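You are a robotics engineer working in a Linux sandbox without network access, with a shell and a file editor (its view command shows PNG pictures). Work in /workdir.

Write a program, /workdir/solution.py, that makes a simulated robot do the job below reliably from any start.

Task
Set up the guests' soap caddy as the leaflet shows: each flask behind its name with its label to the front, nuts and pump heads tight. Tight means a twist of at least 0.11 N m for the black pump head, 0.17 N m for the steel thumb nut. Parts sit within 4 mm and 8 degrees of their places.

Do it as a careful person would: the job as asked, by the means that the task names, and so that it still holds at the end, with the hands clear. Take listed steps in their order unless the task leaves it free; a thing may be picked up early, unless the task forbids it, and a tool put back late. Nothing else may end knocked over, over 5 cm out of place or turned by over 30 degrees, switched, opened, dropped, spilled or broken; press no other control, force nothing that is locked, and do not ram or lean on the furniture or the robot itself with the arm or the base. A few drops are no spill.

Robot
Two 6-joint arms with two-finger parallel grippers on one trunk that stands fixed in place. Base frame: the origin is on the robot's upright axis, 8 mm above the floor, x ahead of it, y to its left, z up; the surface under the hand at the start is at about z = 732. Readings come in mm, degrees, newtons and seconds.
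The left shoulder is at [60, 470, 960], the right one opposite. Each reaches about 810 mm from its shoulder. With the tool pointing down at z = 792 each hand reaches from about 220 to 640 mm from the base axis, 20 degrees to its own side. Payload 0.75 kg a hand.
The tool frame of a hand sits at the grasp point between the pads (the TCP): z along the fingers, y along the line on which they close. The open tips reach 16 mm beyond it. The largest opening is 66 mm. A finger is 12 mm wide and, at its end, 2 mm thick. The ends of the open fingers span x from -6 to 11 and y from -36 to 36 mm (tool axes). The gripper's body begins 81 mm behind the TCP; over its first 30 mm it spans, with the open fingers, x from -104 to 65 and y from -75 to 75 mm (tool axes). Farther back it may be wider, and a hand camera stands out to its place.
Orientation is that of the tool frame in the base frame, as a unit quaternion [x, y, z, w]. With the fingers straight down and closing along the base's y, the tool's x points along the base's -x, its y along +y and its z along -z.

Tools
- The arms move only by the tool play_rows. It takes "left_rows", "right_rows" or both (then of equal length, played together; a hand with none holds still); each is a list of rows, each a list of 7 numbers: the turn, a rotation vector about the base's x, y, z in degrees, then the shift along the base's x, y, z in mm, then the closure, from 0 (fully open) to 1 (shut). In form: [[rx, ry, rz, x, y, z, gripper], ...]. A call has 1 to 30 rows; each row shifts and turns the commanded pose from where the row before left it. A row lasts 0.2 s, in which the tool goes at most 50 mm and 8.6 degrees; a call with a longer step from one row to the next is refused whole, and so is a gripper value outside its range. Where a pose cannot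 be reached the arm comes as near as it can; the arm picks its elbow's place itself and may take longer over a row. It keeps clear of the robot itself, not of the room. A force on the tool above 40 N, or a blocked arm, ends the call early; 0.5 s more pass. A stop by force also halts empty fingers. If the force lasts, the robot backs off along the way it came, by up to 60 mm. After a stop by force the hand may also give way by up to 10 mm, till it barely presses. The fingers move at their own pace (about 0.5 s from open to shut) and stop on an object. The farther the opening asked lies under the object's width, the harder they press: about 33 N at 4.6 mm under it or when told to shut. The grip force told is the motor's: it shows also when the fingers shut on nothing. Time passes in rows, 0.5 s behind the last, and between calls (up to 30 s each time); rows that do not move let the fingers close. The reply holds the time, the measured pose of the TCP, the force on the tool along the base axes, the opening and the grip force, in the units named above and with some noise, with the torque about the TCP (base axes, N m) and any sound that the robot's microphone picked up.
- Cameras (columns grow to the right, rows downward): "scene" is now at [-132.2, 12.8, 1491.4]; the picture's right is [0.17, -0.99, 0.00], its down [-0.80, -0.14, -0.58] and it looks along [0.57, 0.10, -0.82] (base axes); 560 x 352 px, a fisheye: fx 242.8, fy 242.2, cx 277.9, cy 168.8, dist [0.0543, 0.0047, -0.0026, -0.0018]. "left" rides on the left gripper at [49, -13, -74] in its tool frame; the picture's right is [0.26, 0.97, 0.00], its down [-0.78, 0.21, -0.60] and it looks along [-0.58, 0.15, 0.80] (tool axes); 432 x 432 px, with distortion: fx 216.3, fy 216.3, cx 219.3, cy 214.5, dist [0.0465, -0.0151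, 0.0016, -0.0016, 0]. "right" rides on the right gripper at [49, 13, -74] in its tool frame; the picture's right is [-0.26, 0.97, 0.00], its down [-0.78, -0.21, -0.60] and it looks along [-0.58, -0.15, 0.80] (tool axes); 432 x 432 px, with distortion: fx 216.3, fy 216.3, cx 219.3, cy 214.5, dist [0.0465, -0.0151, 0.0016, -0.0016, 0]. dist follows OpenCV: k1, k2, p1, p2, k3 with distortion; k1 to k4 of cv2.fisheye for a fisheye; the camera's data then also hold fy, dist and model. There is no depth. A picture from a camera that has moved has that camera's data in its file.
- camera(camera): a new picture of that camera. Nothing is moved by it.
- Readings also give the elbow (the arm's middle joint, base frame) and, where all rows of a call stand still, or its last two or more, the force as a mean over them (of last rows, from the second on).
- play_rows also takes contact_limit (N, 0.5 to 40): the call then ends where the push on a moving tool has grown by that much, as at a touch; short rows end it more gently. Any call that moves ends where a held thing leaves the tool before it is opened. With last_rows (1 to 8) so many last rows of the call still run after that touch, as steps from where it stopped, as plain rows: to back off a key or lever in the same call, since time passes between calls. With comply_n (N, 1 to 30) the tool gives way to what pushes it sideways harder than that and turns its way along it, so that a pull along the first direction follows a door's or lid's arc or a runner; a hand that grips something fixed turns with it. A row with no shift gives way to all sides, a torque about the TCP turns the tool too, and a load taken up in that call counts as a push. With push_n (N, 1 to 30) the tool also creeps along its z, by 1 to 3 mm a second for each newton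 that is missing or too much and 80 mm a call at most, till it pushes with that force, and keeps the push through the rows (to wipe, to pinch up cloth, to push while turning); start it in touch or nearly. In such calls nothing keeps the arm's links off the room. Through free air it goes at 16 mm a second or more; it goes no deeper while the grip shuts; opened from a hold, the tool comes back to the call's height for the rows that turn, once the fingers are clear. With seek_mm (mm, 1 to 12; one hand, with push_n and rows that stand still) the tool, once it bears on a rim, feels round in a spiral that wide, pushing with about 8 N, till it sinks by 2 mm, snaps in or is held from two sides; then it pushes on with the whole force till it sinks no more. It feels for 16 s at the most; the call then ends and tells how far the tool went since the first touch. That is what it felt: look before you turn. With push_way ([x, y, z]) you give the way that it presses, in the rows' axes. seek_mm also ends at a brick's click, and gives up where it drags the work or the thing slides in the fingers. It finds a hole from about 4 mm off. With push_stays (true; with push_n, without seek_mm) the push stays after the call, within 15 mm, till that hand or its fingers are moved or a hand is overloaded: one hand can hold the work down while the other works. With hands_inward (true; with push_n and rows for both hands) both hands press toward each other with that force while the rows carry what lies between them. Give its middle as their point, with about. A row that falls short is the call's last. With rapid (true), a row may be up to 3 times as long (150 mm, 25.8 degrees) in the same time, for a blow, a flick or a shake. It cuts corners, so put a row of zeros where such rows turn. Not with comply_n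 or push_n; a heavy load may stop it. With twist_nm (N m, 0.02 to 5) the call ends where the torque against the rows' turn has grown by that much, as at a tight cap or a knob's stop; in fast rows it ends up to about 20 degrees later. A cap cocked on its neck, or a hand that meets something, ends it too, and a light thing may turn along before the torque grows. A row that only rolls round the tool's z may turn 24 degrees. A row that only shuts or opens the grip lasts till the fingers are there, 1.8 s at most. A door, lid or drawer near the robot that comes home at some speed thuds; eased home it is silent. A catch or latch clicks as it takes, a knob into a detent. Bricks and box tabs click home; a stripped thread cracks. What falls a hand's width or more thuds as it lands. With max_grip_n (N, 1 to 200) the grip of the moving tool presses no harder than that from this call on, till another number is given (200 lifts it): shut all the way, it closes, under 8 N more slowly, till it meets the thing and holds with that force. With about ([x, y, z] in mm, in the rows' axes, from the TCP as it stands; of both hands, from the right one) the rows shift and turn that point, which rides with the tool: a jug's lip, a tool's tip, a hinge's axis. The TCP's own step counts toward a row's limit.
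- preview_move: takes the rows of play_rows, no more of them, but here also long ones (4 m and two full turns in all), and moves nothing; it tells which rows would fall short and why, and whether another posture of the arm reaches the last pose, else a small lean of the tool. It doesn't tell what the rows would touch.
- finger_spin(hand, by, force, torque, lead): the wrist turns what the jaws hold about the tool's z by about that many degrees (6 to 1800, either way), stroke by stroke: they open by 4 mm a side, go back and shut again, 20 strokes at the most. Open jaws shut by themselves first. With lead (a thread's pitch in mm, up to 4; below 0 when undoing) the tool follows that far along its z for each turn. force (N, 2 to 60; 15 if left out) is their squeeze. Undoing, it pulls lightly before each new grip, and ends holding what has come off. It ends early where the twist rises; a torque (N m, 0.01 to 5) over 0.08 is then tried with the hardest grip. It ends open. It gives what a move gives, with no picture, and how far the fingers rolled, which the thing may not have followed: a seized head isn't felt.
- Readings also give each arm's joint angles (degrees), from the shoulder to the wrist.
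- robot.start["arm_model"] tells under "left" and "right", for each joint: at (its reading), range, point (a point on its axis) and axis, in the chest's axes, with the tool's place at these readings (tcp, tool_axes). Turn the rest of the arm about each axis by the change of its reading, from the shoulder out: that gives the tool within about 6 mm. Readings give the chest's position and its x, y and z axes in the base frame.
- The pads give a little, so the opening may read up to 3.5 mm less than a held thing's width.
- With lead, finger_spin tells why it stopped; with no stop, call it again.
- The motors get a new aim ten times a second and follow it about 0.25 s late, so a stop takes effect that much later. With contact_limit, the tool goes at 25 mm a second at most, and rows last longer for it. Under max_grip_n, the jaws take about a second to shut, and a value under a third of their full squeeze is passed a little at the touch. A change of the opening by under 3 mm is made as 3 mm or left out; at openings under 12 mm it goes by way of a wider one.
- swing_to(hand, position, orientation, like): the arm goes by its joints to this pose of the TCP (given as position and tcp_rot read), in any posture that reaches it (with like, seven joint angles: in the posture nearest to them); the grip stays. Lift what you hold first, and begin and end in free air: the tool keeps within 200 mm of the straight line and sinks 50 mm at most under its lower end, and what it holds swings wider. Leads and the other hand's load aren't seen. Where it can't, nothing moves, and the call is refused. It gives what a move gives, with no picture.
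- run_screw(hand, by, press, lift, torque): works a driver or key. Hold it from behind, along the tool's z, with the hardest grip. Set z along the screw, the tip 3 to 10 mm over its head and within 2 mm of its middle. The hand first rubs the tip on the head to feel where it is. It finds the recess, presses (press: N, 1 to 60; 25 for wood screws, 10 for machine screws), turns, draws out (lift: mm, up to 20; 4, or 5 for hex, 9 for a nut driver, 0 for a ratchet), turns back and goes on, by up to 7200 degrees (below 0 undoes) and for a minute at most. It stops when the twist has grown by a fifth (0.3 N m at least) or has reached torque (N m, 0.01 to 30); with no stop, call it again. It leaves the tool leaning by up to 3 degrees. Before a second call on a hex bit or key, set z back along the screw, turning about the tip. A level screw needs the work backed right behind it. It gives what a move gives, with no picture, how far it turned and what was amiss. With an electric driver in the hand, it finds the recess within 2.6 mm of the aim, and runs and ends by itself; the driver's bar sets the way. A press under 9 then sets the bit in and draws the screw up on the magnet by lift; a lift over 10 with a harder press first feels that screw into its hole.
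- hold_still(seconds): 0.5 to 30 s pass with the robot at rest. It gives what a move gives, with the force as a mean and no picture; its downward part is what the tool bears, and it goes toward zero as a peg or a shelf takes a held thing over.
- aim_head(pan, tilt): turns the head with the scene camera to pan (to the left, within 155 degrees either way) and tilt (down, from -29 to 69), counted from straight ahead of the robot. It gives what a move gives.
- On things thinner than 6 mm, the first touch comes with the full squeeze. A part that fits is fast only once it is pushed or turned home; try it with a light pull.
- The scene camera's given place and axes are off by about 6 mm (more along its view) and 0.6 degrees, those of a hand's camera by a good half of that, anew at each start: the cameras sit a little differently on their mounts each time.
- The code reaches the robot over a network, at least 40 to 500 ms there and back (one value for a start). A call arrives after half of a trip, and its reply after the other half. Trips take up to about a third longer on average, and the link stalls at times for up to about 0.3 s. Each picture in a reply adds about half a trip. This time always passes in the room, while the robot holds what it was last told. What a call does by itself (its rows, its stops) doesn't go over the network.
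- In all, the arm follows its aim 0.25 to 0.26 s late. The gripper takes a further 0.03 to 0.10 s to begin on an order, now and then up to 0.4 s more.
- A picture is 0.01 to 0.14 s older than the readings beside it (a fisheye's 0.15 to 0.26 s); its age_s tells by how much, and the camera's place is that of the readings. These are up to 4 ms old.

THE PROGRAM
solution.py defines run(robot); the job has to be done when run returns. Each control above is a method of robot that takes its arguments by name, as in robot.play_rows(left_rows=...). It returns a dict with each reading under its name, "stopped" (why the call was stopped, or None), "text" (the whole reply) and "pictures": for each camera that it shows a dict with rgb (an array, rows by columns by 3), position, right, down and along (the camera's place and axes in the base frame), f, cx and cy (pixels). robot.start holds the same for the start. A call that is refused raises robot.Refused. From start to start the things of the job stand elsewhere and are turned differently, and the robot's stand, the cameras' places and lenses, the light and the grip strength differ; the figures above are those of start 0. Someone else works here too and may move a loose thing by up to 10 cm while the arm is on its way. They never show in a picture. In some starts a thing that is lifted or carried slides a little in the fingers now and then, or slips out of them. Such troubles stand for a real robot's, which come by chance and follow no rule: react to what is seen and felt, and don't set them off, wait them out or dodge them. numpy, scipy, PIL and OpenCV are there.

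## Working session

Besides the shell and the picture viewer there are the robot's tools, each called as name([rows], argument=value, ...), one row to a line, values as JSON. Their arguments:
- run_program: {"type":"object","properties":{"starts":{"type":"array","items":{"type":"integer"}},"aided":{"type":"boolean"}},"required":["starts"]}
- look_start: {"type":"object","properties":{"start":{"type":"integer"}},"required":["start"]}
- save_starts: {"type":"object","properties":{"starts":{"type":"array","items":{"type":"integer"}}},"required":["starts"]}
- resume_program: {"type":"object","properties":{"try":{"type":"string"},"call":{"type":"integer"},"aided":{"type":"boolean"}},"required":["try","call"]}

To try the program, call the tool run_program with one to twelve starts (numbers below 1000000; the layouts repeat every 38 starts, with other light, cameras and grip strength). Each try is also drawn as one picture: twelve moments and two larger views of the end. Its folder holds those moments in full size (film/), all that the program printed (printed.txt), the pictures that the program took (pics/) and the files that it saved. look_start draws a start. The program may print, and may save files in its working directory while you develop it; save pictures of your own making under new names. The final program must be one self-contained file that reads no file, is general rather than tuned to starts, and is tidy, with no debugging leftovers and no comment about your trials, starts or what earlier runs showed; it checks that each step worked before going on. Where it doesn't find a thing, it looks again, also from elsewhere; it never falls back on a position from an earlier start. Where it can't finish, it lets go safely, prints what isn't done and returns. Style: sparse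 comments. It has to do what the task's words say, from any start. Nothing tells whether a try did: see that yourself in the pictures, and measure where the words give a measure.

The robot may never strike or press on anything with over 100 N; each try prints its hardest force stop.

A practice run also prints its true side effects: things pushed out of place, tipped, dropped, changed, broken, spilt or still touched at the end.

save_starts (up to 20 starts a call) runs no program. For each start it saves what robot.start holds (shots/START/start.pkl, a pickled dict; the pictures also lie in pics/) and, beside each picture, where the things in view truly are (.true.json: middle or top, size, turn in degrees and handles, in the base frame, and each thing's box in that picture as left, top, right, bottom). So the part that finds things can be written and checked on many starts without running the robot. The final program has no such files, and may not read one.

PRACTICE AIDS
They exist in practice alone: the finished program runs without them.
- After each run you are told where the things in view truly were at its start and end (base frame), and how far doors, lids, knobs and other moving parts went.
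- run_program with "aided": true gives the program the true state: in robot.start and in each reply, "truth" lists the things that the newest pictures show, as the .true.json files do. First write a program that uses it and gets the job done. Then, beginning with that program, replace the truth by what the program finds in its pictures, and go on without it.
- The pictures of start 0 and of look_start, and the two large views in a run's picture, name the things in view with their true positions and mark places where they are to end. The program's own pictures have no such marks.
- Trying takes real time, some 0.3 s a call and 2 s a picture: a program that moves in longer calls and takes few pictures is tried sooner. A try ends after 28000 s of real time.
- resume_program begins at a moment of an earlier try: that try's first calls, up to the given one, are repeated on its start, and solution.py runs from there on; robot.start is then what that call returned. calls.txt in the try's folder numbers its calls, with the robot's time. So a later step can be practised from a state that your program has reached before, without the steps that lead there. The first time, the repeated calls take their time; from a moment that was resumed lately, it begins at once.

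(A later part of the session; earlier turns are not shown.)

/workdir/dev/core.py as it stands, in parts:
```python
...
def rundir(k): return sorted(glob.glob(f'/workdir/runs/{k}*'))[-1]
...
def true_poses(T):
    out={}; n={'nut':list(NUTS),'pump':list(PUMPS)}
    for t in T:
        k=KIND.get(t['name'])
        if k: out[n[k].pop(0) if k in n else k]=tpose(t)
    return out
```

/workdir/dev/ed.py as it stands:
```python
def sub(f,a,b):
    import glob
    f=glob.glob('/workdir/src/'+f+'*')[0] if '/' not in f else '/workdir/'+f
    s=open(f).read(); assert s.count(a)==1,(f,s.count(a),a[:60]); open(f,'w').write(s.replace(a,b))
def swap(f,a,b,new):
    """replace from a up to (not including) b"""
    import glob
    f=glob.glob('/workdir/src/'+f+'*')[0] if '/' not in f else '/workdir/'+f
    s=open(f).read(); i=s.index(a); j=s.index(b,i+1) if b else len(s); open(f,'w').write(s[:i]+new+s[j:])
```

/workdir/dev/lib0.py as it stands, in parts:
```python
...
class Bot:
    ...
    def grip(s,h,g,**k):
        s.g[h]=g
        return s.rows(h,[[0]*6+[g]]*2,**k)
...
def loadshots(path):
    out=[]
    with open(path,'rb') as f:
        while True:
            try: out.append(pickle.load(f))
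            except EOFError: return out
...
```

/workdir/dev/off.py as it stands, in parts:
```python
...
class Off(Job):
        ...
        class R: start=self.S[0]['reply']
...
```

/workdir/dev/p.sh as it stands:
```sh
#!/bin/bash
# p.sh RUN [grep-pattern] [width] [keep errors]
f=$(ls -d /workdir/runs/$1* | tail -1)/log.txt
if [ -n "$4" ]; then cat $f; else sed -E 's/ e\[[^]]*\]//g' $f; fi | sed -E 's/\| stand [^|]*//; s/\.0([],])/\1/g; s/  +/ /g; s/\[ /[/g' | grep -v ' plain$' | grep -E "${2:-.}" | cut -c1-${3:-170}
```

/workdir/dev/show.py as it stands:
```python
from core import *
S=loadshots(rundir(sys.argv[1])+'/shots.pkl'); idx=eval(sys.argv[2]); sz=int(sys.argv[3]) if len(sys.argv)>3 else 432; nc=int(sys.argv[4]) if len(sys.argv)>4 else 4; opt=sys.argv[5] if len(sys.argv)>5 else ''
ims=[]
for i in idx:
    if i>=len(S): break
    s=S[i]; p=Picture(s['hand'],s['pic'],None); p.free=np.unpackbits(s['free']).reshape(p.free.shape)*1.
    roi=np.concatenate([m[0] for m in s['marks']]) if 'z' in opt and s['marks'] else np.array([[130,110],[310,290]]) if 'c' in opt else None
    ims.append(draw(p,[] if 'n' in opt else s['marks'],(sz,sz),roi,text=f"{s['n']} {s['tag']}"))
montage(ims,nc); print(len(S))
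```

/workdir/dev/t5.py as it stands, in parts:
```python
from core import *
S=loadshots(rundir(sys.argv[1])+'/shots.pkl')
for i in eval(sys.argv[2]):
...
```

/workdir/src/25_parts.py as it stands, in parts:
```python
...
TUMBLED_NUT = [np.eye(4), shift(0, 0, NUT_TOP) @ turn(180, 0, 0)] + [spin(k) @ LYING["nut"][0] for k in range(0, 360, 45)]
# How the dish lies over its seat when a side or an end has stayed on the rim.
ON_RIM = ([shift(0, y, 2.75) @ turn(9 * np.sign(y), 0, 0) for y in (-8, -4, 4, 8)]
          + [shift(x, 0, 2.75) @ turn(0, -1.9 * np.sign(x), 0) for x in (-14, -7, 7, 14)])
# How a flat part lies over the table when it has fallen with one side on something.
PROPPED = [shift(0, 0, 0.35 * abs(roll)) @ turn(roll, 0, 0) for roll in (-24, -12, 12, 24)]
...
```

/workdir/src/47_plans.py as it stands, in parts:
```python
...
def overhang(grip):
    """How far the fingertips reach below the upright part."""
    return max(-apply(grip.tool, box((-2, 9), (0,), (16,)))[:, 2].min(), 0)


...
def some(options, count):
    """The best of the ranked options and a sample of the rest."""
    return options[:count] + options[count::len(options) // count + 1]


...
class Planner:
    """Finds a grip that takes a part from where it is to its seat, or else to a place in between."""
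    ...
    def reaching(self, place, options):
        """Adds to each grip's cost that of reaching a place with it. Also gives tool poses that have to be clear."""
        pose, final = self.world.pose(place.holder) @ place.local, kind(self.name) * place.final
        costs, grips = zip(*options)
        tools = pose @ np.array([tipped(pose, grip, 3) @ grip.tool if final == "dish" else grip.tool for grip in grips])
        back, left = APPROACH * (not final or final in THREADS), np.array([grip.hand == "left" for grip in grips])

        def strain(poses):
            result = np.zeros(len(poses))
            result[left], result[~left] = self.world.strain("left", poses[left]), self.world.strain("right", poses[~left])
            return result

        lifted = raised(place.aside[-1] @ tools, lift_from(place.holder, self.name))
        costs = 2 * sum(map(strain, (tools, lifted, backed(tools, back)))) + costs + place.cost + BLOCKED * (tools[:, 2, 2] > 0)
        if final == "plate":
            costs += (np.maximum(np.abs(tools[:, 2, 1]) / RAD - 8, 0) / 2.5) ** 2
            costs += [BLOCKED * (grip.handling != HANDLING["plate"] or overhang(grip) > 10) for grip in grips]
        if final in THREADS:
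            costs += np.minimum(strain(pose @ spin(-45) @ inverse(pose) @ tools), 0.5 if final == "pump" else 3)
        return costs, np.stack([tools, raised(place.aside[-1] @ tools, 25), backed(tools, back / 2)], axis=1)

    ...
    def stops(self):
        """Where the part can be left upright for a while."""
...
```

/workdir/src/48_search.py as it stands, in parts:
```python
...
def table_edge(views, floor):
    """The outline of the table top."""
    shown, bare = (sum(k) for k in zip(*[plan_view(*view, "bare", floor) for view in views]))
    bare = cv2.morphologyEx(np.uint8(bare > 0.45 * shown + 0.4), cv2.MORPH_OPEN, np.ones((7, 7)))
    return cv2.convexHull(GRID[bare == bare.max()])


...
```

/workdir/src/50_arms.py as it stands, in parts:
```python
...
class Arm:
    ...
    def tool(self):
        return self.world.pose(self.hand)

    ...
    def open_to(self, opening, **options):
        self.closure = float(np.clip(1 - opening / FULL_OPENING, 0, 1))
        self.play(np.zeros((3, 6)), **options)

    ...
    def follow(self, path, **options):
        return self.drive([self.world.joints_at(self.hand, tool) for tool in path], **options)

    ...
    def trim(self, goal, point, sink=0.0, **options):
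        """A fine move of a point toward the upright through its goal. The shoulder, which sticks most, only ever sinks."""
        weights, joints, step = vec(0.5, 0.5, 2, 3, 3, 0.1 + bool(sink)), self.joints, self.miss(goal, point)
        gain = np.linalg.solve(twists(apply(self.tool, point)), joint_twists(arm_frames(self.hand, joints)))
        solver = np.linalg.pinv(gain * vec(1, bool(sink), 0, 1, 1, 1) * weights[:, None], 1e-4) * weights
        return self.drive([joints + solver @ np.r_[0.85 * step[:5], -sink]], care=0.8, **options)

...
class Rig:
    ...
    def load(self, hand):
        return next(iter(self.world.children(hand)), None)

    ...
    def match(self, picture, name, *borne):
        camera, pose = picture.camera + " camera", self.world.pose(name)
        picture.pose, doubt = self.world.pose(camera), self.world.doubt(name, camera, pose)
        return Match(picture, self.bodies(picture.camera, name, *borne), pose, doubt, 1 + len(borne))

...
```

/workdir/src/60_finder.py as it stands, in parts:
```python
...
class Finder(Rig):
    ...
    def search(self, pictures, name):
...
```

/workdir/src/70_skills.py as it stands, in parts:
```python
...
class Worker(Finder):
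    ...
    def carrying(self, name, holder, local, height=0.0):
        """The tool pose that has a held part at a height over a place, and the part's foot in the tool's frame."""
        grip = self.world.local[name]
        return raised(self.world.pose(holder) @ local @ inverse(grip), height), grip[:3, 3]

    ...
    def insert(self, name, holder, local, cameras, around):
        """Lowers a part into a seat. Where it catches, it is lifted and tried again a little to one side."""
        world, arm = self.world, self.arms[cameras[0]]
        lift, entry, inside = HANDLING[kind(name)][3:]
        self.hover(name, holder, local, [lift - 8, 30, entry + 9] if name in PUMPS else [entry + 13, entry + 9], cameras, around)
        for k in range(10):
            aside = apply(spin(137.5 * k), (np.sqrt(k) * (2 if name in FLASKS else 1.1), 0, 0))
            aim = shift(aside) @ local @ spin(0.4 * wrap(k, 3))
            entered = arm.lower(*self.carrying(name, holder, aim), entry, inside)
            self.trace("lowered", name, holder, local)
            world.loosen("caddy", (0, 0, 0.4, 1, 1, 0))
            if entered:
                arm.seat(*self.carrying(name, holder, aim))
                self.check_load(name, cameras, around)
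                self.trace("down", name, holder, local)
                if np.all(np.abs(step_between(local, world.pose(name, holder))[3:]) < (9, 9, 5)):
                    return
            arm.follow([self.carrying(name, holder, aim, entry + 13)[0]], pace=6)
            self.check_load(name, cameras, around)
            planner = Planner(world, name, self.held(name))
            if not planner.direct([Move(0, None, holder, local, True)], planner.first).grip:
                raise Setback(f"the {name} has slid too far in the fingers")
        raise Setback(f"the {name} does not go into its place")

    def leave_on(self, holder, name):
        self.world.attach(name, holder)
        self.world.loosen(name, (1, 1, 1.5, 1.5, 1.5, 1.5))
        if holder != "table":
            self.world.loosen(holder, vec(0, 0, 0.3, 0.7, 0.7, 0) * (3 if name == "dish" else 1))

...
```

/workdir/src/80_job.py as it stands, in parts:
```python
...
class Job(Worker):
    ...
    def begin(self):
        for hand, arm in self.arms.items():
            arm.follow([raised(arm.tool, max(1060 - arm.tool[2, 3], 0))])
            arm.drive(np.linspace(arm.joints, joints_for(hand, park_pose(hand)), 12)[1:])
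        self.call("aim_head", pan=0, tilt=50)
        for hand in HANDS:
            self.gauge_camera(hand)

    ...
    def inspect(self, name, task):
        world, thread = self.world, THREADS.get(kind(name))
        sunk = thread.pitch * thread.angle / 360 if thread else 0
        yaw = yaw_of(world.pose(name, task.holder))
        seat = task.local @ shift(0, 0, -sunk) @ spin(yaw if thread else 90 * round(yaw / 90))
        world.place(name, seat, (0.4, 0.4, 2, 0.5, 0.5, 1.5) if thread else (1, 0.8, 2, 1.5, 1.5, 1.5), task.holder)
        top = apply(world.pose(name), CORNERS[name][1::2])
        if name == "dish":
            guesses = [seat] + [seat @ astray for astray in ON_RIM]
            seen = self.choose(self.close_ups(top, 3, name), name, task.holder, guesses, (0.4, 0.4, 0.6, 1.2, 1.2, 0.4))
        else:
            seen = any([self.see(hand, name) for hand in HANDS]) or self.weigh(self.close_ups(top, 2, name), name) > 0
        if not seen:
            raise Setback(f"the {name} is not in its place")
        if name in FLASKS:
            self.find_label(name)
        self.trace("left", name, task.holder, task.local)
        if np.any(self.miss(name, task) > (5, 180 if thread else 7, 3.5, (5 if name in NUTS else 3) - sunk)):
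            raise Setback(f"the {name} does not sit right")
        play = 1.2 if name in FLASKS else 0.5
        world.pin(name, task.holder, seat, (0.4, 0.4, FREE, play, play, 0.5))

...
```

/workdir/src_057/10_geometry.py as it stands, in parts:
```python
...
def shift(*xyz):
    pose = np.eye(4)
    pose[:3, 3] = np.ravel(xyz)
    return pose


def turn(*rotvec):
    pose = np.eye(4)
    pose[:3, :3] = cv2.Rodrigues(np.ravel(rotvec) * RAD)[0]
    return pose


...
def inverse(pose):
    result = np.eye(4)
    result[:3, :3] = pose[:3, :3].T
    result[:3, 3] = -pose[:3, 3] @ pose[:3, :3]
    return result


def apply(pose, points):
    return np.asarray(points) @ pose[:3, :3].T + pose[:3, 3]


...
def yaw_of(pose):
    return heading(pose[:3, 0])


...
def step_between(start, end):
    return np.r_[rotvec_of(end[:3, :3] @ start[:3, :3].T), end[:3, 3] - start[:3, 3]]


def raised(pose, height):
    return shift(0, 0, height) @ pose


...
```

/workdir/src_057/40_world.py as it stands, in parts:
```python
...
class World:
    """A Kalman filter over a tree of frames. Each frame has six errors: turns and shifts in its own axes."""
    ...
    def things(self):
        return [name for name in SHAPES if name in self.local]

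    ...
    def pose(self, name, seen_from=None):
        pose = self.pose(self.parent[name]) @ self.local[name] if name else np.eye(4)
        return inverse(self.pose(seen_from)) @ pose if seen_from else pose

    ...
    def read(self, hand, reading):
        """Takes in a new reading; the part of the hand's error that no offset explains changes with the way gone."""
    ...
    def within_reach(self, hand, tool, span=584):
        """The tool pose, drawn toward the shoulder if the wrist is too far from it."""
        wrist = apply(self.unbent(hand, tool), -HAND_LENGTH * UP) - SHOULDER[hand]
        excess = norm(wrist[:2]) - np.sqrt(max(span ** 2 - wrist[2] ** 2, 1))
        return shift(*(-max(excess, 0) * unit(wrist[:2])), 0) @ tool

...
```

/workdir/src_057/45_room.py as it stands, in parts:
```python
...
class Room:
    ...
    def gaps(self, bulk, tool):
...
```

View /workdir/pics/m.png

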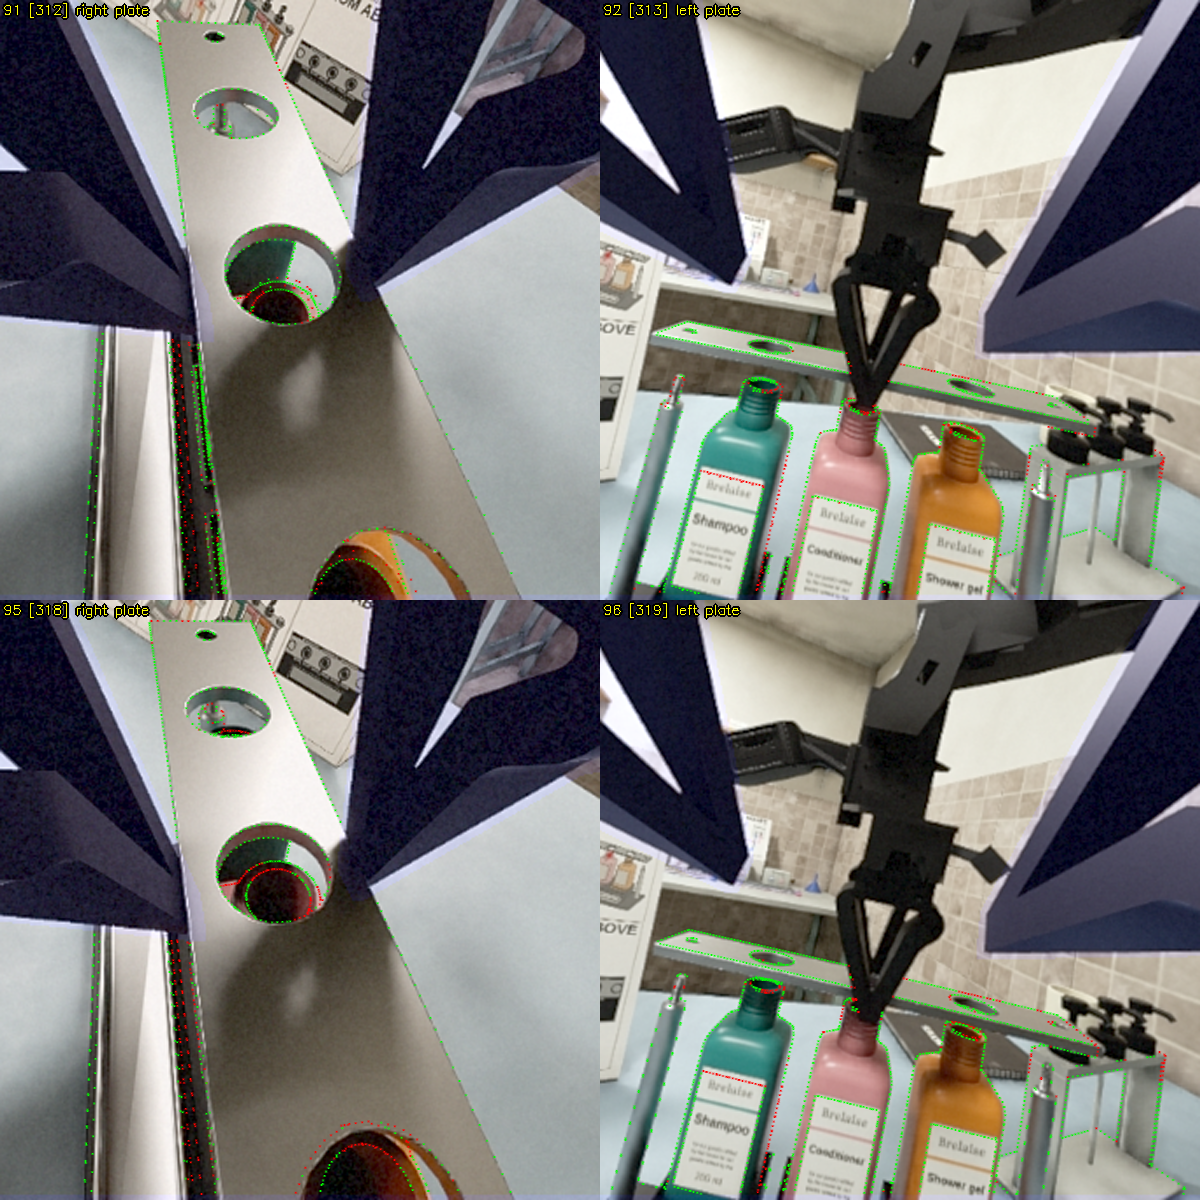

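```bash
cd /workdir/dev; cat > t6.py <<'E'
import glob,re
for d in sorted(glob.glob('/workdir/runs/05[47]*')+glob.glob('/workdir/runs/06*')):
    try: L=open(d+'/log.txt').read().split('\n')
    except: continue
    I=[i for i,l in enumerate(L) if re.match(r'== .* plate .* to caddy',l)]
    if not I: continue
    out=[]; n=0
    for l in L[I[0]+1:]:
        if l.startswith(('**','==')): break
        if l.startswith('#') and 'pink' in l and n==0:
            w=re.search(r'whole ([\d.]+)/\d+/([\d.]+)',l); p=re.search(r'plate ([\d.]+)/\d+/([\d.]+)',l); out.append(f'{w[2]}|{p[2]}')
        if 'lowered' in l: n+=1
        if 'down plate' in l: out.append(re.sub(' +',' ',l.split('plate')[1].split(']')[0]))
    print(d[-12:].replace('_start',' '),' '.join(L[I[0]].split()[3:6]).replace(' lean ','').replace('ight','').replace('eft',''),*out[:7],'pecks',n)
E
python3 t6.py
```

```text
Traceback (most recent call last):
  File "/workdir/dev/t6.py", line 11, in <module>
    w=re.search(r'whole ([\d.]+)/\d+/([\d.]+)',l); p=re.search(r'plate ([\d.]+)/\d+/([\d.]+)',l); out.append(f'{w[2]}|{p[2]}')
                                                                                                                ~^^^
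TypeError: 'NoneType' object is not subscriptable
```

```bash
cd /workdir/dev; sed -i "s/out.append(f'{w\[2\]}|{p\[2\]}')/out.append(f'{w and w[2]}|{p and p[2]}')/; s/05\[47\]/057/" t6.py; python3 t6.py
```

```text
057 386 r-20 2.1|1.2 1.6|0.5 0.6|0.4  [-0.2 -0.1 -0. -0.8 -0.1 1.  pecks 1
057 387 l10 2.8|1.1 1.4|4.4 1.0|1.1 0.5|1.8 0.7|0.6 0.4|1.4  [-0.1 -0. 0.2 -0.9 1.4 -0.6 pecks 1
057 395 l-30 2.5|0.6 1.9|7.0 2.1|0.8 0.9|6.2 0.9|1.1 0.7|4.8  [-0.6 0.1 -0.1 1.7 0.8 -1.4 pecks 1
057 397 r0 2.4|0.8 1.1|4.6 1.6|0.6 0.3|3.3 1.7|0.7 0.4|1.8  [-0.2 0.2 -0.3 -0.1 0.7 0.1 pecks 1
057 412 r-38 2.0|1.0 2.1|1.3 0.9|0.3 0.5|0.7 0.9|0.3 0.3|1.3  [-0.2 0.7 -0.4 0.1 0.8 6.  pecks 4
057 415 r-38 2.7|1.3 1.9|3.2 1.2|0.9 0.4|2.1 3.1|0.5 0.4|0.5  [ 0.3 0.2 -0. -0.8 1.1 -0.5 pecks 1
057 417 r-10 1.7|0.9 1.9|2.0 2.6|0.6 0.6|1.7 0.8|0.4 0.3|1.2  [ 1.3 2.6 -0.4 1.6 3. 4.3 pecks 4
062 402 l-10 1.9|1.3 1.3|0.6 1.2|0.5  [ 0.4 -0.1 -0.3 -0.5 -0.5 0.5 pecks 1
062 403 l0 2.6|1.1 1.3|3.0 1.3|0.6 0.8|2.1 0.8|0.2 0.5|1.7  [ 0.5 0.3 0.1 0.9 -0. 3.1 pecks 1
062 404 r0 pecks 0
062 405 r-38 3.6|0.5 1.8|0.6 1.6|0.3  [-0.3 0.1 0. -0.4 -0. -1.1 pecks 1
062 406 r10 1.9|4.2 1.6|2.9 1.1|1.2 0.4|2.8 1.1|0.7 0.3|1.8  [-0.1 -3.7 -0.3 -1.1 0.2 6.2 pecks 2
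062 407 r-30 2.1|1.0 1.1|6.3 1.1|1.0 0.5|3.9 1.3|1.0 0.3|3.1  [ 0.2 -0.3 -0.3 -2. 2.6 -1.1 pecks 1
062 408 l20 4.2|0.4 1.8|2.7 1.3|0.6 0.8|1.6 1.1|0.6 0.5|2.1  [ 0. -0. 0.2 0.3 0.1 -0.4 pecks 1
062 409 l-20 3.0|0.5 1.4|2.2 1.6|0.6 0.5|2.3 0.7|0.5 0.4|1.6  [ 0.5 0.5 -0.2 -0.3 0.4 -1.1 pecks 1
062 410 l45 2.0|0.6 1.7|2.5 2.4|0.6 0.6|2.7 6.2|0.5 0.4|1.2  [ 0.3 -0.4 0.6 1.6 0.8 -0.3 pecks 1
062 411 l0 3.2|1.1 1.4|2.4 2.2|0.6 1.2|0.7 1.0|0.5 0.8|1.1  [ 0.7 -0.1 -0.1 0.2 -0.6 1.  pecks 1
062 413 l10 2.0|0.8 1.5|4.1 1.6|0.4 0.8|1.2 1.3|0.3 0.5|0.9  [ 0.2 -0. -0.2 0.1 0.6 -0.5 pecks 1
062 414 l20 2.6|0.7 1.2|1.2 0.4|0.5 0.4|0.6 1.0|0.5 0.4|0.6  [ 0.5 -0.5 0.1 1.2 1.4 1.4 pecks 1
063 386 r-20 1.5|1.3 1.3|0.4 0.5|0.3  [-0.1 -0.2 -0.2 1.2 -0.1 -1.2 pecks 1
063 402 l-10 1.8|1.3 1.6|0.6 3.3|0.4  [-0.1 0.2 -0. -0.3 0.5 -0.  pecks 1
063 404 r0 4.6|1.7 2.7|2.6 2.3|4.2 0.5|7.2 1.2|1.7 0.7|6.2  [-4.2 -3.6 -0. -1.9 0.3 5.9 pecks 1
063 412 l-20 1.7|1.9 2.5|2.1 2.3|0.9 1.1|3.4 1.4|0.7 0.9|2.2  [ 0.6 -1.4 0.2 1.6 0.3 3.8 pecks 1
063 414 l20 1.4|0.7 0.8|2.5 1.2|0.7 0.2|0.6 1.1|0.7 0.3|0.5  [ 0. -0.6 -0. 1.1 1.2 2.6 pecks 1
063 416 l-10 pecks 0
063 421 l-30 1.4|1.5 0.6|4.0 2.2|1.4 0.7|2.9 0.9|1.0 0.7|2.2  [-0.3 0.2 -0.1 2.1 0.7 -0.2 pecks 1
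063 422 l-20 pecks 0
063 596 r30 2.8|1.4 1.5|4.2 1.6|0.7 0.7|2.5 1.8|0.7 0.5|1.9  [ 0.2 0.2 -0.6 -0.5 0.6 -0.5 pecks 1
```

```bash
cd /workdir/dev; cat > t7.py <<'E'
from core import *
import re
for d in sorted(glob.glob('/workdir/runs/057*')+glob.glob('/workdir/runs/06*')):
    try: L=open(d+'/log.txt').read().split('\n')
    except: continue
    I=[i for i,l in enumerate(L) if re.match(r'== .* plate .* to caddy',l)]
    if not I: continue
    N=[]
    for l in L[I[-1]+1:]:
        if l.startswith(('**','==')) or 'lowered' in l: break
        if l.startswith('#') and 'pink' in l and 'plate' in l: N.append(int(l.split()[0][1:]))
    if len(N)!=6: continue
    S=loadshots(d+'/shots.pkl'); R=[inverse(S[n]['poses']['caddy'])@S[n]['poses']['plate'] for n in N]
    T=true_poses(S[N[1]]['truth']); 
    if 'plate' not in T or 'caddy' not in T: continue
    t=inverse(T['caddy'])@T['plate']; h=S[N[0]]['hand']
    print(d[-12:].replace('_start',' '),'side-own',step_between(R[0],R[1]),'own err',(R[0]-t)[:3,3],'side err',(R[1]-t)[:3,3],'cam',apply(inverse(S[N[0]]['poses']['caddy']),S[N[0]]['pose'][:3,3]).round())
E
timeout 500 python3 t7.py | sed -E 's/ +/ /g'
```

```text
057 387 side-own [ 0.5 -0.1 -0.1 0.1 -0. -0.9] own err [ 1.4 1.2 -0.3] side err [ 1.5 1.2 -1.2] cam [-57. 9. 252.]
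057 395 side-own [ 0.4 0.2 -0.1 0.1 -0.3 -1. ] own err [0.7 1.5 0.5] side err [ 0.8 1.2 -0.5] cam [ -1. 47. 267.]
057 397 side-own [ 0.6 0.3 -0. -0.2 -0. -1. ] own err [2. 1.2 1.2] side err [1.8 1.1 0.3] cam [ 40. 19. 255.]
057 412 side-own [ 0.3 -0.1 -0. 0. 0.1 0.4] own err [ 0.1 1.6 -1.1] side err [ 0.1 1.7 -0.7] cam [ 15. 49. 264.]
057 415 side-own [-1.3 -0.2 0. -0.2 -0. -0.1] own err [1.5 1.5 0.8] side err [1.3 1.5 0.7] cam [ 17. 38. 265.]
057 417 side-own [-0.7 -0.2 0.1 -0.1 -0.1 -0.2] own err [ 0.7 3.2 -0.6] side err [ 0.6 3.2 -0.8] cam [-28. 46. 258.]
062 403 side-own [ 0.1 -0.1 0. -0.1 -0. -0.2] own err [0.1 0.1 0.2] side err [0. 0. 0.] cam [ 49. 24. 250.]
062 404 side-own [ 0.4 0.1 0. -0.1 0. -0.4] own err [-0.1 3.4 -0.8] side err [-0.3 3.4 -1.2] cam [ 70. 4. 224.]
062 406 side-own [ 1.5 -0.1 0. -0. 0. -0.2] own err [-0.5 1.5 -1.2] side err [-0.5 1.5 -1.4] cam [ 59. 15. 248.]
062 407 side-own [-0.9 -0.1 0.1 -0.3 0.1 1. ] own err [ 1.2 1.8 -2.5] side err [ 0.9 1.9 -1.5] cam [ 2. 36. 269.]
062 408 side-own [ 0.7 -0.3 0. -0.2 0. -0.4] own err [ 0.3 1.6 -0.1] side err [ 0.1 1.6 -0.5] cam [-72. 18. 241.]
062 409 side-own [-0.4 -0.1 0.1 -0. -0.1 -0.2] own err [0.4 1.5 0.1] side err [ 0.4 1.5 -0.1] cam [ 22. 45. 270.]
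062 410 side-own [ 0.3 -0.1 -0.1 0.5 -0. -0.5] own err [-0.8 1. 0.9] side err [-0.3 1. 0.4] cam [-91. 12. 201.]
062 411 side-own [-0.2 0.1 -0. -0. -0. -0.3] own err [-0.1 0.7 0.5] side err [-0.1 0.6 0.2] cam [ 45. 40. 251.]
062 413 side-own [ 1. 0.1 -0.1 0.4 0.1 -0.8] own err [-0.1 -0.4 0.7] side err [ 0.3 -0.3 -0.1] cam [-59. 14. 249.]
062 414 side-own [ 0.2 0.1 -0. 0.1 0. -0.2] own err [1. 0.4 0.9] side err [1.1 0.4 0.6] cam [-76. 22. 237.]
063 404 side-own [ 1.8 0.2 0.2 -0.4 0.4 -3.6] own err [-0.5 1.4 1.7] side err [-0.9 1.8 -1.9] cam [ 41. 5. 255.]
063 412 side-own [-0.2 -0.2 0. -0.1 0.1 0.1] own err [ 1.4 -0.1 -0. ] side err [ 1.3 -0. 0.1] cam [ 15. 30. 269.]
063 414 side-own [ 0.1 0.1 -0.1 0.3 0.1 -0.5] own err [0.6 0.3 1.1] side err [0.9 0.4 0.6] cam [-78. 24. 237.]
063 416 side-own [ 0.8 -0.2 -0.2 0.5 0.3 -2. ] own err [ 0.1 -0.8 1.8] side err [ 0.7 -0.5 -0.3] cam [-68. 11. 238.]
063 421 side-own [-0.9 0.4 -0.1 0.3 -0.1 -0.7] own err [-0.8 1.2 -0.1] side err [-0.5 1.1 -0.8] cam [ -5. 39. 271.]
063 422 side-own [ 1. -0.1 -0. 0.9 0.1 -1.5] own err [-0.1 0.6 1. ] side err [ 0.8 0.7 -0.5] cam [-53. 15. 241.]
063 596 side-own [ 0.7 0.1 0.3 -1. 0.1 -1. ] own err [3. 0.9 0.2] side err [ 2.1 1. -0.7] cam [ 89. 12. 224.]
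```

```bash
cd /workdir/dev; for r in 057_start412 057_start417 062_start406 062_start404 063_start416 063_start422; do echo $r; ./p.sh $r '(lowered|down|left) plate' 100 | head -9; done
```

```text
057_start412
 [261] lowered plate [-0.3 -0.4 -0.2 0.1 0.2 11.2] [2.4, 0.8, 0.8] 41.4
 [269] down plate [-0.2 0.7 -0.4 0.1 0.8 6. ] [0.5, -4.3, 16.2] 41.4
 [275] lowered plate [-0.8 -1.5 1. -1.1 1.6 11.9] [1.3, -2, 1.9] 41.4
 [289] lowered plate [-0.9 -1.4 -0.2 -0.9 -1.2 21.1] [-7.7, -6.7, 4.5] 41.4
 [301] lowered plate [-0.2 -0.3 -0.2 1. 2.2 9.9] [-2.7, -3.5, 0.7] 41.4
 [305] down plate [-0.5 0.6 -0.2 1.5 1.5 3.3] [3.2, 1.3, 4.6] 41.4
 [310] left plate [-0.3 0.6 -179.9 0.4 0.8 -0.2]
057_start417
 [323] lowered plate [-0.6 -1. 0.1 -0.4 0.3 14. ] [-3.5, -4, 4.4] 41.4
 [337] lowered plate [-0.2 -0.2 0.7 -1.2 0.4 20.6] [-9.4, -8.3, 5.7] 41.4
 [348] lowered plate [-0.5 -1. -0.5 -0.6 -1.2 20.1] [-8.3, -6.4, 2.5] 41.4
 [365] lowered plate [-0.3 -0.4 -0. 0.3 2. 10.6] [-11.2, -9.6, 4.1] 41.4
 [372] down plate [1.3 2.6 -0.4 1.6 3. 4.3] [4.5, 1, 13.3] 40.6
 [377] left plate [-0.3 -0.2 -0.4 0.1 0.8 -0.7]
062_start406
 [288] lowered plate [-0.4 -1. -0.1 -0.5 -0.1 9.7] [-6.7, -6, -0.2] 41.4
 [293] down plate [-0.1 -3.7 -0.3 -1.1 0.2 6.2] [-1.4, -1.8, 13.6] 41.4
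 [300] lowered plate [-2.6 -7.3 0.5 0.3 1.2 11.2] [2.5, 1.9, 2.1] 41.4
 [304] down plate [-0.4 -0.1 0.4 -0.4 1.4 -1.5] [9.8, 6.8, 0.3] 41.4
 [309] left plate [0.1 -0. 0.4 -0.2 0.9 -1.4]
062_start404
 [334] lowered plate [-0.2 -1.2 -0.1 0.3 -0.6 9.4] [-1.9, -2.6, 1.2] 41.6
 [342] down plate [4. -3.4 0.4 -1. 0.5 6.8] [-2.3, -0.3, 22] 40.7
 [349] lowered plate [-1.5 -8. 0.3 -0.3 1.1 10.6] [3, 3.9, 2.8] 39.9
 [357] down plate [-2. -4.3 -0.2 1.4 -0.4 10.1] [-2.6, -3.2, 8.1] 39.9
 [373] lowered plate [-3.4 -17.7 -0.8 0.1 -1. 15.3] [-4.9, -5, 10] 39.1
 [384] lowered plate [0.8 4.4 0.1 0.5 1.2 17.9] [-3.9, -4.4, 9.8] 39.1
 [396] lowered plate [-0.3 -1.8 0.6 -3.1 -0.6 17.8] [-3.5, -5.7, 5.3] 39.1
 [407] lowered plate [-0.6 -1.4 -0.4 0.7 -1.5 20.2] [-1.3, -2.2, 7.3] 38.4
 [419] lowered plate [-0.1 -0.2 -0.1 -1.2 2.3 19.3] [-4, -3.2, 7.7] 38.4
063_start416
 [407] lowered plate [-1.4 1.5 -0.1 0.2 -1. 9.3] [-5.7, 5.8, -0.9] 41.3
 [411] down plate [0.3 0.1 0.5 1.7 1. -0.2] [9.8, -9.6, -1.2] 41.3
 [416] left plate [-0.1 0.1 -179.9 1.3 0.4 -0.4]
063_start422
#98 [306] left plate 0.81/1217/0.7
#99 [310] left plate 0.80/1190/0.2
 [415] lowered plate [-0.6 0.4 -0. 1.7 -0.7 11.3] [1.5, -1.7, 1.2] 41.1
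 [419] down plate [-0.4 -0.1 0. -1. 0.6 -0.4] [-1, 0.5, 7] 41.1
 [424] left plate [0.1 -0.1 -179.9 -1.2 -1.1 0.1]
```

```bash
cd /workdir/dev; cat > t8.py <<'E'
from off import *
d=rundir(sys.argv[1]); W,A,D=pickle.load(open(d+f'/state_{sys.argv[2]}.pkl','rb')); w=World(); w.__dict__.update(W); name=sys.argv[3]
h=w.parent[name]; g=D['grips'][h]._replace(tool=inverse(w.local[name])); print(g.tool.round(2).tolist(),overhang(g))
pl=Planner(w,name,g); S=pl.stops(); print(len(S)); R=[]
for s in some(S,200):
    c,t=pl.reaching(s,pl.first)
    if c[0]<BLOCKED: R.append((c[0],s.local[:3,3],yaw_of(s.local),pl.room.gaps(bulk_for(g.handling.opening),raised(t[0,0],pl.leeway))))
print(len(R))
for r in sorted(R,key=lambda r:r[0])[:4]: print(*r)
print(w.table_edge.reshape(-1,2).T); print({k:w.pose(k)[:2,3].round() for k in w.things()})
E
timeout 200 python3 t8.py 063_start404 343 plate
```

```text
[[0.94, 0.02, -0.33, 0.29], [0.09, -0.98, 0.19, 0.25], [-0.32, -0.2, -0.93, 4.41], [0.0, 0.0, 0.0, 1.0]] 13.261556746382558
693
84
2.8291609025378506 [ 530. -280.    0.] -90.00000000000001 [32.5 40.  40.  40.  40.   9.4 21.  40.  -1.8  8.5 40. ]
2.8425291121887395 [ 570. -240.    0.] -90.00000000000001 [40.  40.  40.  40.  40.   9.4 20.9 40.  -1.8  8.5 40. ]
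2.8791829331141163 [ 530. -320.    0.] 90.0 [40.  40.  40.  40.  40.   9.4 21.  40.  -1.8  8.5 40. ]
2.8791829331141163 [ 530. -320.    0.] 135.0 [40.  40.  40.  40.  40.   9.4 21.  40.  -1.8  8.5 40. ]
[[ 927.  918.  807.  795.  588.  309.  276.  246.  243.  240.  237.  207.  183.  180.  174.  168.  162.  120.  120.  150.  153.  165.  180.  189.  432.  495.  519.  654.  660.  666.  669.  714.
   759.  795.  918.  927.]
 [ 480.  483.  513.  516.  564.  627.  633.  633.  630.  624.  612.  483.  375.  360.  327.  252.  147. -687. -717. -762. -765. -771. -777. -780. -834. -840. -840. -768. -750. -729. -717. -531.
  -336. -174.  405.  450.]]
{'caddy': array([ 377., -128.]), 'dish': array([ 352., -110.]), 'plate': array([ 390., -141.]), 'rest': array([235.,  -3.]), 'stand': array([ 384., -423.]), 'leaflet': array([712., 156.]), 'teal flask': array([434., -94.]), 'pink flask': array([ 397., -143.]), 'orange flask': array([ 360., -194.]), 'first nut': array([ 295., -292.]), 'second nut': array([ 220., -221.]), 'first pump': array([ 383., -486.]), 'second pump': array([ 385., -424.]), 'third pump': array([ 386., -361.])}
```

```bash
cd /workdir/dev; cat > e3.py <<'E'
from ed import *
sub('80','''            arm.follow([raised(arm.tool, max(1060 - arm.tool[2, 3], 0))])
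''','''            arm.follow([self.world.within_reach(hand, raised(arm.tool, max(1060 - arm.tool[2, 3], 0)))])
''')
sub('47','''box((-2, 9), (0,), (16,))''','''box((-2, 9), grip.handling.width / 2, (16,))''')
sub('47','''overhang(grip) > 10''','''overhang(grip) > 16''')
swap('25','# How the dish lies over its seat','# How a flat part','''# How a part lies over its seat when a side or an end has stayed on the rim or on a stud.
ASTRAY = {"dish": [shift(0, y, 2.75) @ turn(9 * np.sign(y), 0, 0) for y in (-8, -4, 4, 8)]
          + [shift(x, 0, 2.75) @ turn(0, -1.9 * np.sign(x), 0) for x in (-14, -7, 7, 14)],
          "plate": [shift(0, 0, 7.5) @ turn(0, pitch, 0) for pitch in (-3.8, 3.8)] + [shift(0, 0, 15)]}
''')
sub('80','''        if name == "dish":
            guesses = [seat] + [seat @ astray for astray in ON_RIM]''','''        if name in ASTRAY:
            guesses = [seat] + [seat @ astray for astray in ASTRAY[name]]''')
sub('70','''            if entered:
                arm.seat''','''            if entered and name == "plate":
                return self.shake_down(name, holder, aim)
            if entered:
                arm.seat''')
sub('70','''    def leave_on(self''','''    def shake_down(self, name, holder, local):
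        """Lets the plate slide the rest of the way, and nudges it to both sides in case an end has stayed on its stud."""
        arm = self.arms[self.world.parent[name]]
        arm.open_to(HANDLING[name].width + 5)
        for y in (4.5, -4.5, 6, -6, 0):
            arm.trim(*self.carrying(name, holder, local @ shift(0, y, 0)), pace=4)

    def leave_on(self''')
E
python3 e3.py; ./p.sh 063_start412 . 150 | sed -n '/CHECKPOINT 970/,/CHECKPOINT 13[0-9][0-9]/p' | grep -v "  *step" | grep -v "^#" | head -60
```

```text
** CHECKPOINT 970 t 1749.2 cpu 134 done right thumb nut
== [970] second pump right lean 45 w31.5 to teal flask cost 1.5 [0. 0. 134.] 3 True
!! [991] play_rows stopped in row 4 (right hand): the held thing left the tool; the commanded pose is now the measured one ['heard: thud']
Setback at the pump head on the teal flask: stopped in row 4 (right hand): the held thing left the tool; the commanded pose is now the measured one
** CHECKPOINT 991 t 1786.8 cpu 135 recover
 choose second pump stand [-0.28, -0.28, -0.26, -0.26, -0.27, -0.24] False
 choose second pump stand [-0.27, -0.27, -0.27, -0.28, -0.25, -0.26] False
 choose second pump teal flask [-0.17, -0.15, -0.16, -0.15, -0.17, -0.13] False
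 choose second pump orange flask [-0.18, -0.21, -0.18, -0.2, -0.2, -0.17] False
 choose second pump table [0.01, -0.08, -0.04, -0.13, -0.15, 0.05, -0.13, 0.05, -0.11, -0.16, 0.06, 0.05] False
** CHECKPOINT 1019 t 1838.2 cpu 150 recovered
== [1019] first pump right lean 52 w31.5 to teal flask cost 2.0 [0. 0. 134.] 3 True
 [1050] lowered first pump [-0.9 0.7 -0.4 0.2 0.1 9.3] [-0.4, -0.7, 9.5] 30.8
 [1061] lowered first pump [-0.6 0.2 0.3 -1. 2.2 7.2] [0.3, -4, 5.7] 30.8
 [1072] lowered first pump [-4.5 2.5 -0.3 -1.3 -0.9 3.4] [-6.4, -6.9, 3.1] 30.8
 [1074] down first pump [0.6 0. 0.1 -0.3 1.1 1.5] [6.7, 8, 0.1] 30.8
!! [1075] play_rows None ["right hand out of reach, approached as far as the arm can: row 4 (row 4: the arm can't take that pose from this posture; sh
 [1075] stroke first pump r52 w30.8 22/25 sum 22 Tz 0.12 g33 y[-69] F [1. -4. -5.] pad [0.2 -1.3 14.2]
 [1088] stroke first pump l0 w31.2 242/242 sum 264 Tz 0.05 g33 y[170] F [-7. 7. 0.] pad [0.9 0.7 12.4]
 [1101] stroke first pump l0 w31.2 217/218 sum 481 Tz 0.04 g33 y[29] F [10. -12. 0.] pad [0.5 0.1 10.2]
 [1115] stroke first pump l0 w31.2 238/239 sum 719 Tz 0.15 g33 y[-95] F [8. -9. -0.] pad [0.6 -1.6 10.5]
 [1129] stroke first pump l0 w31.2 FIRM 6/14 sum 726 STOP Tz -0.02 g33 y[-92] F [-2. 3. -1.] pad [0.3 0.7 15.2]
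 [1139] stroke first pump l0 w31.2 FIRM 1/14 sum 726 STOP Tz -0.06 g33 y[-91] F [-0. 1. -0.] pad [0.3 1. 11.9]
 [1143] left first pump [-0.1 -0.1 -0.6 -0. -0.1 -4. ]
** CHECKPOINT 1143 t 2084.1 cpu 156 done pump head on the teal flask
 choose third pump stand [-0.21, -0.2, -0.17, -0.17, -0.2, -0.18] False
 choose third pump stand [-0.26, -0.25, -0.25, -0.27, -0.26, -0.26] False
 choose third pump stand [-0.15, -0.13, -0.12, -0.11, -0.12, -0.12] False
 choose third pump table [0.18, -0.18, -0.15, 0.17, -0.13, 0.22, -0.18, -0.12, 0.08, -0.15, 0.23, 0.18] True [501.4 -308.3 749.5] 
 choose third pump table [0.23, 0.16, 0.15, 0.17, 0.14, 0.17, 0.17, 0.18, 0.23, 0.19] True [501.4 -308.3 749.5] 
== [1157] third pump right lean 45 w31.5 to pink flask cost 8.5 [0. 0. 134.] 3 True
 [1190] lowered third pump [-0.6 -1.2 0.2 0.5 -0.4 0.9] [-6, -5.5, 0.5] 31.2
 [1192] down third pump [-0.1 1. -0.1 -0.4 0.3 0.5] [6.6, 4.3, 3.1] 31.2
 [1193] stroke third pump r45 w31.2 98/98 sum 98 Tz 0.14 g33 y[90] F [-4. -12. 0.] pad [-1.2 -0.7 12.5]
 [1202] stroke third pump r30 w30.8 97/98 sum 195 Tz 0.14 g33 y[-173] F [-6. -10. 0.] pad [3. 0.8 14.9]
 [1213] stroke third pump l20 w20.1 105/105 sum 300 Tz 0.07 g34 y[-68] F [-8. 7. 0.] pad [1.6 0.6 46.6]
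 [1222] stroke third pump l30 w20.5 143/142 sum 442 Tz 0.11 g33 y[74] F [-11. 8. 0.] pad [-0.5 1. 47.5]
 [1234] stroke third pump r30 w31.2 105/105 sum 548 Tz 0.11 g33 y[179] F [-7. -13. -1.] pad [0.3 -0.9 17.2]
 [1246] stroke third pump l20 w20.1 112/112 sum 660 Tz 0.04 g33 y[-70] F [-10. 8. 0.] pad [0.8 -1. 45.8]
 [1257] stroke third pump l20 w31.2 45/45 sum 704 STOP Tz -0.02 g33 y[-25] F [7. -6. 5.] pad [0.6 0.3 13.6]
 [1266] stroke third pump l20 w20.5 FIRM 13/14 sum 718 Tz 0.25 g33 y[-14] F [8. -13. 0.] pad [-0.4 0.9 47.8]
 [1278] stroke third pump l10 w20.1 FIRM 13/14 sum 731 Tz 0.24 g33 y[-6] F [11. -13. 2.] pad [0.5 1.2 47.7]
 [1287] stroke third pump l10 w20.1 FIRM 3/14 sum 734 STOP Tz 0.13 g33 y[-5] F [4. -5. 6.] pad [1.5 3.1 49.4]
 [1296] stroke third pump l10 w20.1 FIRM 13/14 sum 747 Tz 0.17 g33 y[-5] F [7. -10. 0.] pad [0.6 2.7 51.3]
 [1308] stroke third pump l10 w20.1 FIRM 13/14 sum 760 Tz 0.16 g33 y[-5] F [10. -14. 0.] pad [0.4 1.6 49.5]
 [1317] stroke third pump l10 w20.5 FIRM 2/14 sum 762 STOP Tz 0.00 g33 y[-5] F [5. -7. 7.] pad [0.2 0.7 48.2]
 [1327] stroke third pump l10 w20.5 FIRM 2/14 sum 764 STOP Tz -0.04 g32 y[-5] F [1. -1. 3.] pad [-0.2 0.7 45.7]
 [1331] left third pump [0.1 -0.1 -0.8 0.1 -0. -5.1]
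** CHECKPOINT 1331 t 2480.5 cpu 179 done pump head on the pink flask
```

```bash
cd /workdir/dev; ./p.sh 063_start412 . 130 | sed -n '/CHECKPOINT 970/,/CHECKPOINT 1143/p' | grep -v "  *step" | grep "^#" | sed -E 's/\| (teal|pink|orange|plate|caddy)[^|]*//g' | cut -c1-90 | head -32;  ./p.sh 063_start412 . 130 | sed -n '/CHECKPOINT 462/,/CHECKPOINT 970/p' | grep -E "==|lowered|down|Setb" | cut -c1-90| head -30
```

```text
#218 [973] right stand 0.65/661/2.8 | second 0.72/370/0.6
#219 [976] right stand 0.64/693/1.0 | second 0.70/394/0.6
#220 [979] right stand 0.61/709/1.4 | second 0.72/470/0.6
#221 [983] right stand 0.77/107/1.0 | second 0.63/602/1.0
#222 [985] right whole 0.65/255/2.0 | first 0.63/210/3.0 | second 0.52/608/1.4
#223 [989] right whole 0.67/300/1.5 | first 0.63/212/2.0 | second 0.54/610/0.5
#235 [1022] right stand 0.69/716/2.5 | first 0.70/363/1.2
#236 [1025] right stand 0.68/749/1.4 | first 0.70/384/0.9
#237 [1028] right stand 0.44/754/1.1 | first 0.66/464/1.1
#238 [1035] right first 0.59/540/1.7
#239 [1037] right whole 0.66/165/2.0 | first 0.63/130/2.1 | first 0.55/538/0.9
#240 [1038] right whole 0.60/165/0.9 | first 0.64/128/1.3 | first 0.54/538/0.3
#241 [1041] right whole 0.58/750/2.7 | first 0.55/136/1.1 | first 
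#242 [1043] right whole 0.52/885/3.6 | first 0.53/344/0.9
#243 [1052] right whole 0.58/840/1.5 | first 0.55/324/2.0
#244 [1063] right whole 0.56/810/1.5 | first 0.42/42/0.6 | first 
#245 [1074] right whole 0.54/755/2.4 | first 0.55/314/1.1
#246 [1081] left whole 0.58/1356/2.7 | first 0.72/225/3.9
#247 [1094] left whole 0.58/1832/2.2 | first 0.75/238/3.7
#248 [1107] left whole 0.62/1760/1.9 | first 0.65/240/2.9
#249 [1121] left whole 0.65/1246/1.3 | first 0.79/206/2.9
#250 [1134] left whole 0.65/1212/1.2 | first 0.76/200/2.8
#251 [1142] left whole 0.67/1158/0.8 | first 0.79/192/1.6
#252 [1143] right whole 0.59/70/0.5 | first 0.00/0/0.0
== [462] second nut right lean 0 w23 to caddy cost 0.0 [112. 25.2 143. ] 60 True
 [494] lowered second nut [-0.5 -0.7 0. -0.4 -0.6 3.5] [-3.8, -2.3, 9] 22.8
 [507] lowered second nut [-0.6 -0.7 0.5 -0.4 -0.2 2.7] [-15.2, -15.1, 11.2] 22.8
 [513] lowered second nut [-0.3 -0.7 -0.3 -0.5 -0.7 3. ] [-6.7, -5.8, 0.7] 22.8
 [526] lowered second nut [-0.2 -0.4 -0. 0.9 2.7 5.3] [4.4, 2.8, 9.1] 22.8
 [540] lowered second nut [-0.2 -0.2 0.5 -2.4 0.2 5.7] [-0.1, -1.4, 7.8] 22.8
 [553] lowered second nut [-0.8 -1.7 -0.5 1.7 0.3 6. ] [-6.8, -12, 7.6] 22.8
 [563] lowered second nut [0.6 0.7 -0.1 -1.9 4. 5.8] [1.5, 2.6, 13.3] 22.8
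 [573] lowered second nut [-0.7 -1.1 0.4 -1.1 -1.8 2.3] [-8.8, -12.4, 5.2] 22.8
 [585] lowered second nut [-0.5 -1.1 -0.5 3. 1.5 5.8] [-6.4, -8.6, 8.3] 22.8
 [600] lowered second nut [0.3 0.6 0. -3.7 1.4 5.7] [-2.7, -4.3, 10.7] 22.8
Setback at the right thumb nut: the second nut does not go into its place
== [610] second nut right lean 0 w23 to caddy cost 0.0 [112. 25.2 143. ] 60 True
 [631] lowered second nut [-0.2 -0.4 0.2 -0.6 -0. 2.6] [-0.4, 2.9, 15.6] 22.8
 [643] lowered second nut [-1. -1.2 0.5 -0.8 -0.4 3. ] [-10.5, -10.5, 7.6] 22.8
 [655] lowered second nut [-0.3 -0.8 -0.3 -1.1 -1.3 2.9] [3.7, 3.9, 8.1] 22.8
 [667] lowered second nut [-0.3 -0.3 -0. 0.7 1.5 5.9] [-4.8, -4.7, 7.5] 22.8
 [677] lowered second nut [-0. -0.3 0.3 -2.4 -0.1 5.3] [-1, -2.4, 7.7] 22.8
 [688] lowered second nut [-1.4 -1.6 -0.2 -0.1 -1.5 3.7] [-0.5, 1.4, 4] 22.8
 [703] lowered second nut [0.3 0.7 0.2 -1.2 2.5 6.2] [-6.1, -6.1, 7.4] 22.8
 [711] lowered second nut [-1. -1.2 0.3 -1.2 -1.9 3.2] [-1.9, -2.3, 14.1] 22.4
 [720] lowered second nut [-0.5 -0.7 -0.4 2.5 0.9 5.9] [-4.1, -3, 7.9] 22.4
 [734] lowered second nut [0.5 1.1 0. -4.1 2.6 5.8] [-1.4, -3.3, 6.4] 22.4
Setback at the right thumb nut: the second nut does not go into its place
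 [757] lowered second nut [0.2 -0.3 0. 1.2 0.9 1.3] [-0.7, -2.3, 9.5] 22.4
== [798] second nut right lean 10 w23 to caddy cost 0.1 [112. 25.2 143. ] 0 True
 [827] lowered second nut [-0.2 -0.3 -0.1 -0.2 0.6 1.7] [-6.9, -7.8, 10.3] 22.8
 [839] lowered second nut [-0.7 -1.2 0.4 -0.2 0. 1.7] [-3.1, -1.6, 12.5] 22.8
 [848] lowered second nut [-0.4 -0.9 -0.3 -0. -0.8 1.5] [-3.9, -5.7, 2.1] 22.8
 [851] down second nut [0.2 0. -0.3 -0.3 -0.6 1.3] [6.9, 7.8, 6.4] 22.8
```

```bash
cd /workdir/dev; ./p.sh 063_start412 . 230 e | sed -n '/CHECKPOINT 462/,/\[513\]/p' | grep "^#" | sed -E 's/\| (teal|pink|orange)[^|]*//g' | head -14; timeout 100 python3 show.py 063_start412 "[222,223,237,238,242,246]" 400 3 z
```

```text
#114 [466] right stand 0.75/237/2.4 | second 0.57/368/1.9 e[79. -2.7 3.6 1.2]
#115 [468] right stand 0.78/225/1.3 | second 0.60/384/0.5 e[78.7 -3.2 3.7 1.3]
#116 [470] right stand 0.81/207/0.6 | second 0.59/454/1.0 e[78.8 -3.9 3.5 1.2]
#117 [474] right stand 0.79/176/1.0 | second 0.75/334/1.6 e[78.7 -4.4 3.8 0.3]
#118 [478] right whole 0.67/1170/2.8 | plate 0.78/405/2.3 | caddy 0.47/280/1.7 e[0.4 -2.1 2.8 1.5] | second 0.72/332/0.7 e[79. -3.2 3.5 4.6]
#119 [479] left whole 0.60/1226/1.3 | plate 0.74/470/1.1 | caddy 0.59/197/1.6 e[0.5 -2.3 2.8 1.4] | second 0.48/141/1.6 e[79. -3.2 3.4 4. ]
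#120 [483] right whole 0.70/1162/1.1 | plate 0.75/392/0.9 | caddy 0.48/264/1.4 e[0.4 -2.2 2.9 1.4] | second 0.67/328/0.8 e[79.5 -3.2 3.7 4.8]
#121 [484] left whole 0.61/1222/0.4 | plate 0.74/474/0.9 | caddy 0.60/192/1.4 e[0.4 -2.2 2.9 1.4] | second 0.38/146/0.4 e[79.5 -3.2 3.6 4.8]
#122 [485] right whole 0.70/1144/0.3 | plate 0.76/402/1.0 | caddy 0.47/257/1.0 e[0.4 -2.2 3. 1.4] | second 0.65/334/0.7 e[79.5 -3.4 3.8 5.1]
#123 [486] left whole 0.60/1226/0.3 | plate 0.73/477/0.6 | caddy 0.56/207/0.6 e[0.4 -2.1 3. 1.4] | second 0.37/146/0.5 e[79.5 -3.4 3.8 5.1]
#124 [496] right whole 0.69/1112/0.6 | plate 0.77/389/0.9 | caddy 0.47/253/1.6 e[0.4 -2.5 2.9 1.4] | second 0.71/327/1.4 e[80.2 -2.4 3.4 4.2]
#125 [497] left whole 0.61/1212/0.7 | plate 0.73/471/1.0 | caddy 0.63/179/1.1 e[0.5 -2.8 2.9 1.5] | second 0.38/141/0.4 e[80.2 -2.5 3.4 4.1]
#126 [509] right whole 0.70/1141/1.6 | plate 0.74/372/1.2 | caddy 0.48/251/1.1 e[-0.1 -2.4 2.4 1.5] | second 0.69/330/1.6 e[81.5 -2.6 3.5 4. ]
#127 [510] left whole 0.61/1182/0.4 | plate 0.72/462/0.4 | caddy 0.62/196/1.1 e[-0. -2.6 2.3 1.5] | second 0.41/146/1.5 e[81.6 -2.5 3.3 3.5]
360
```

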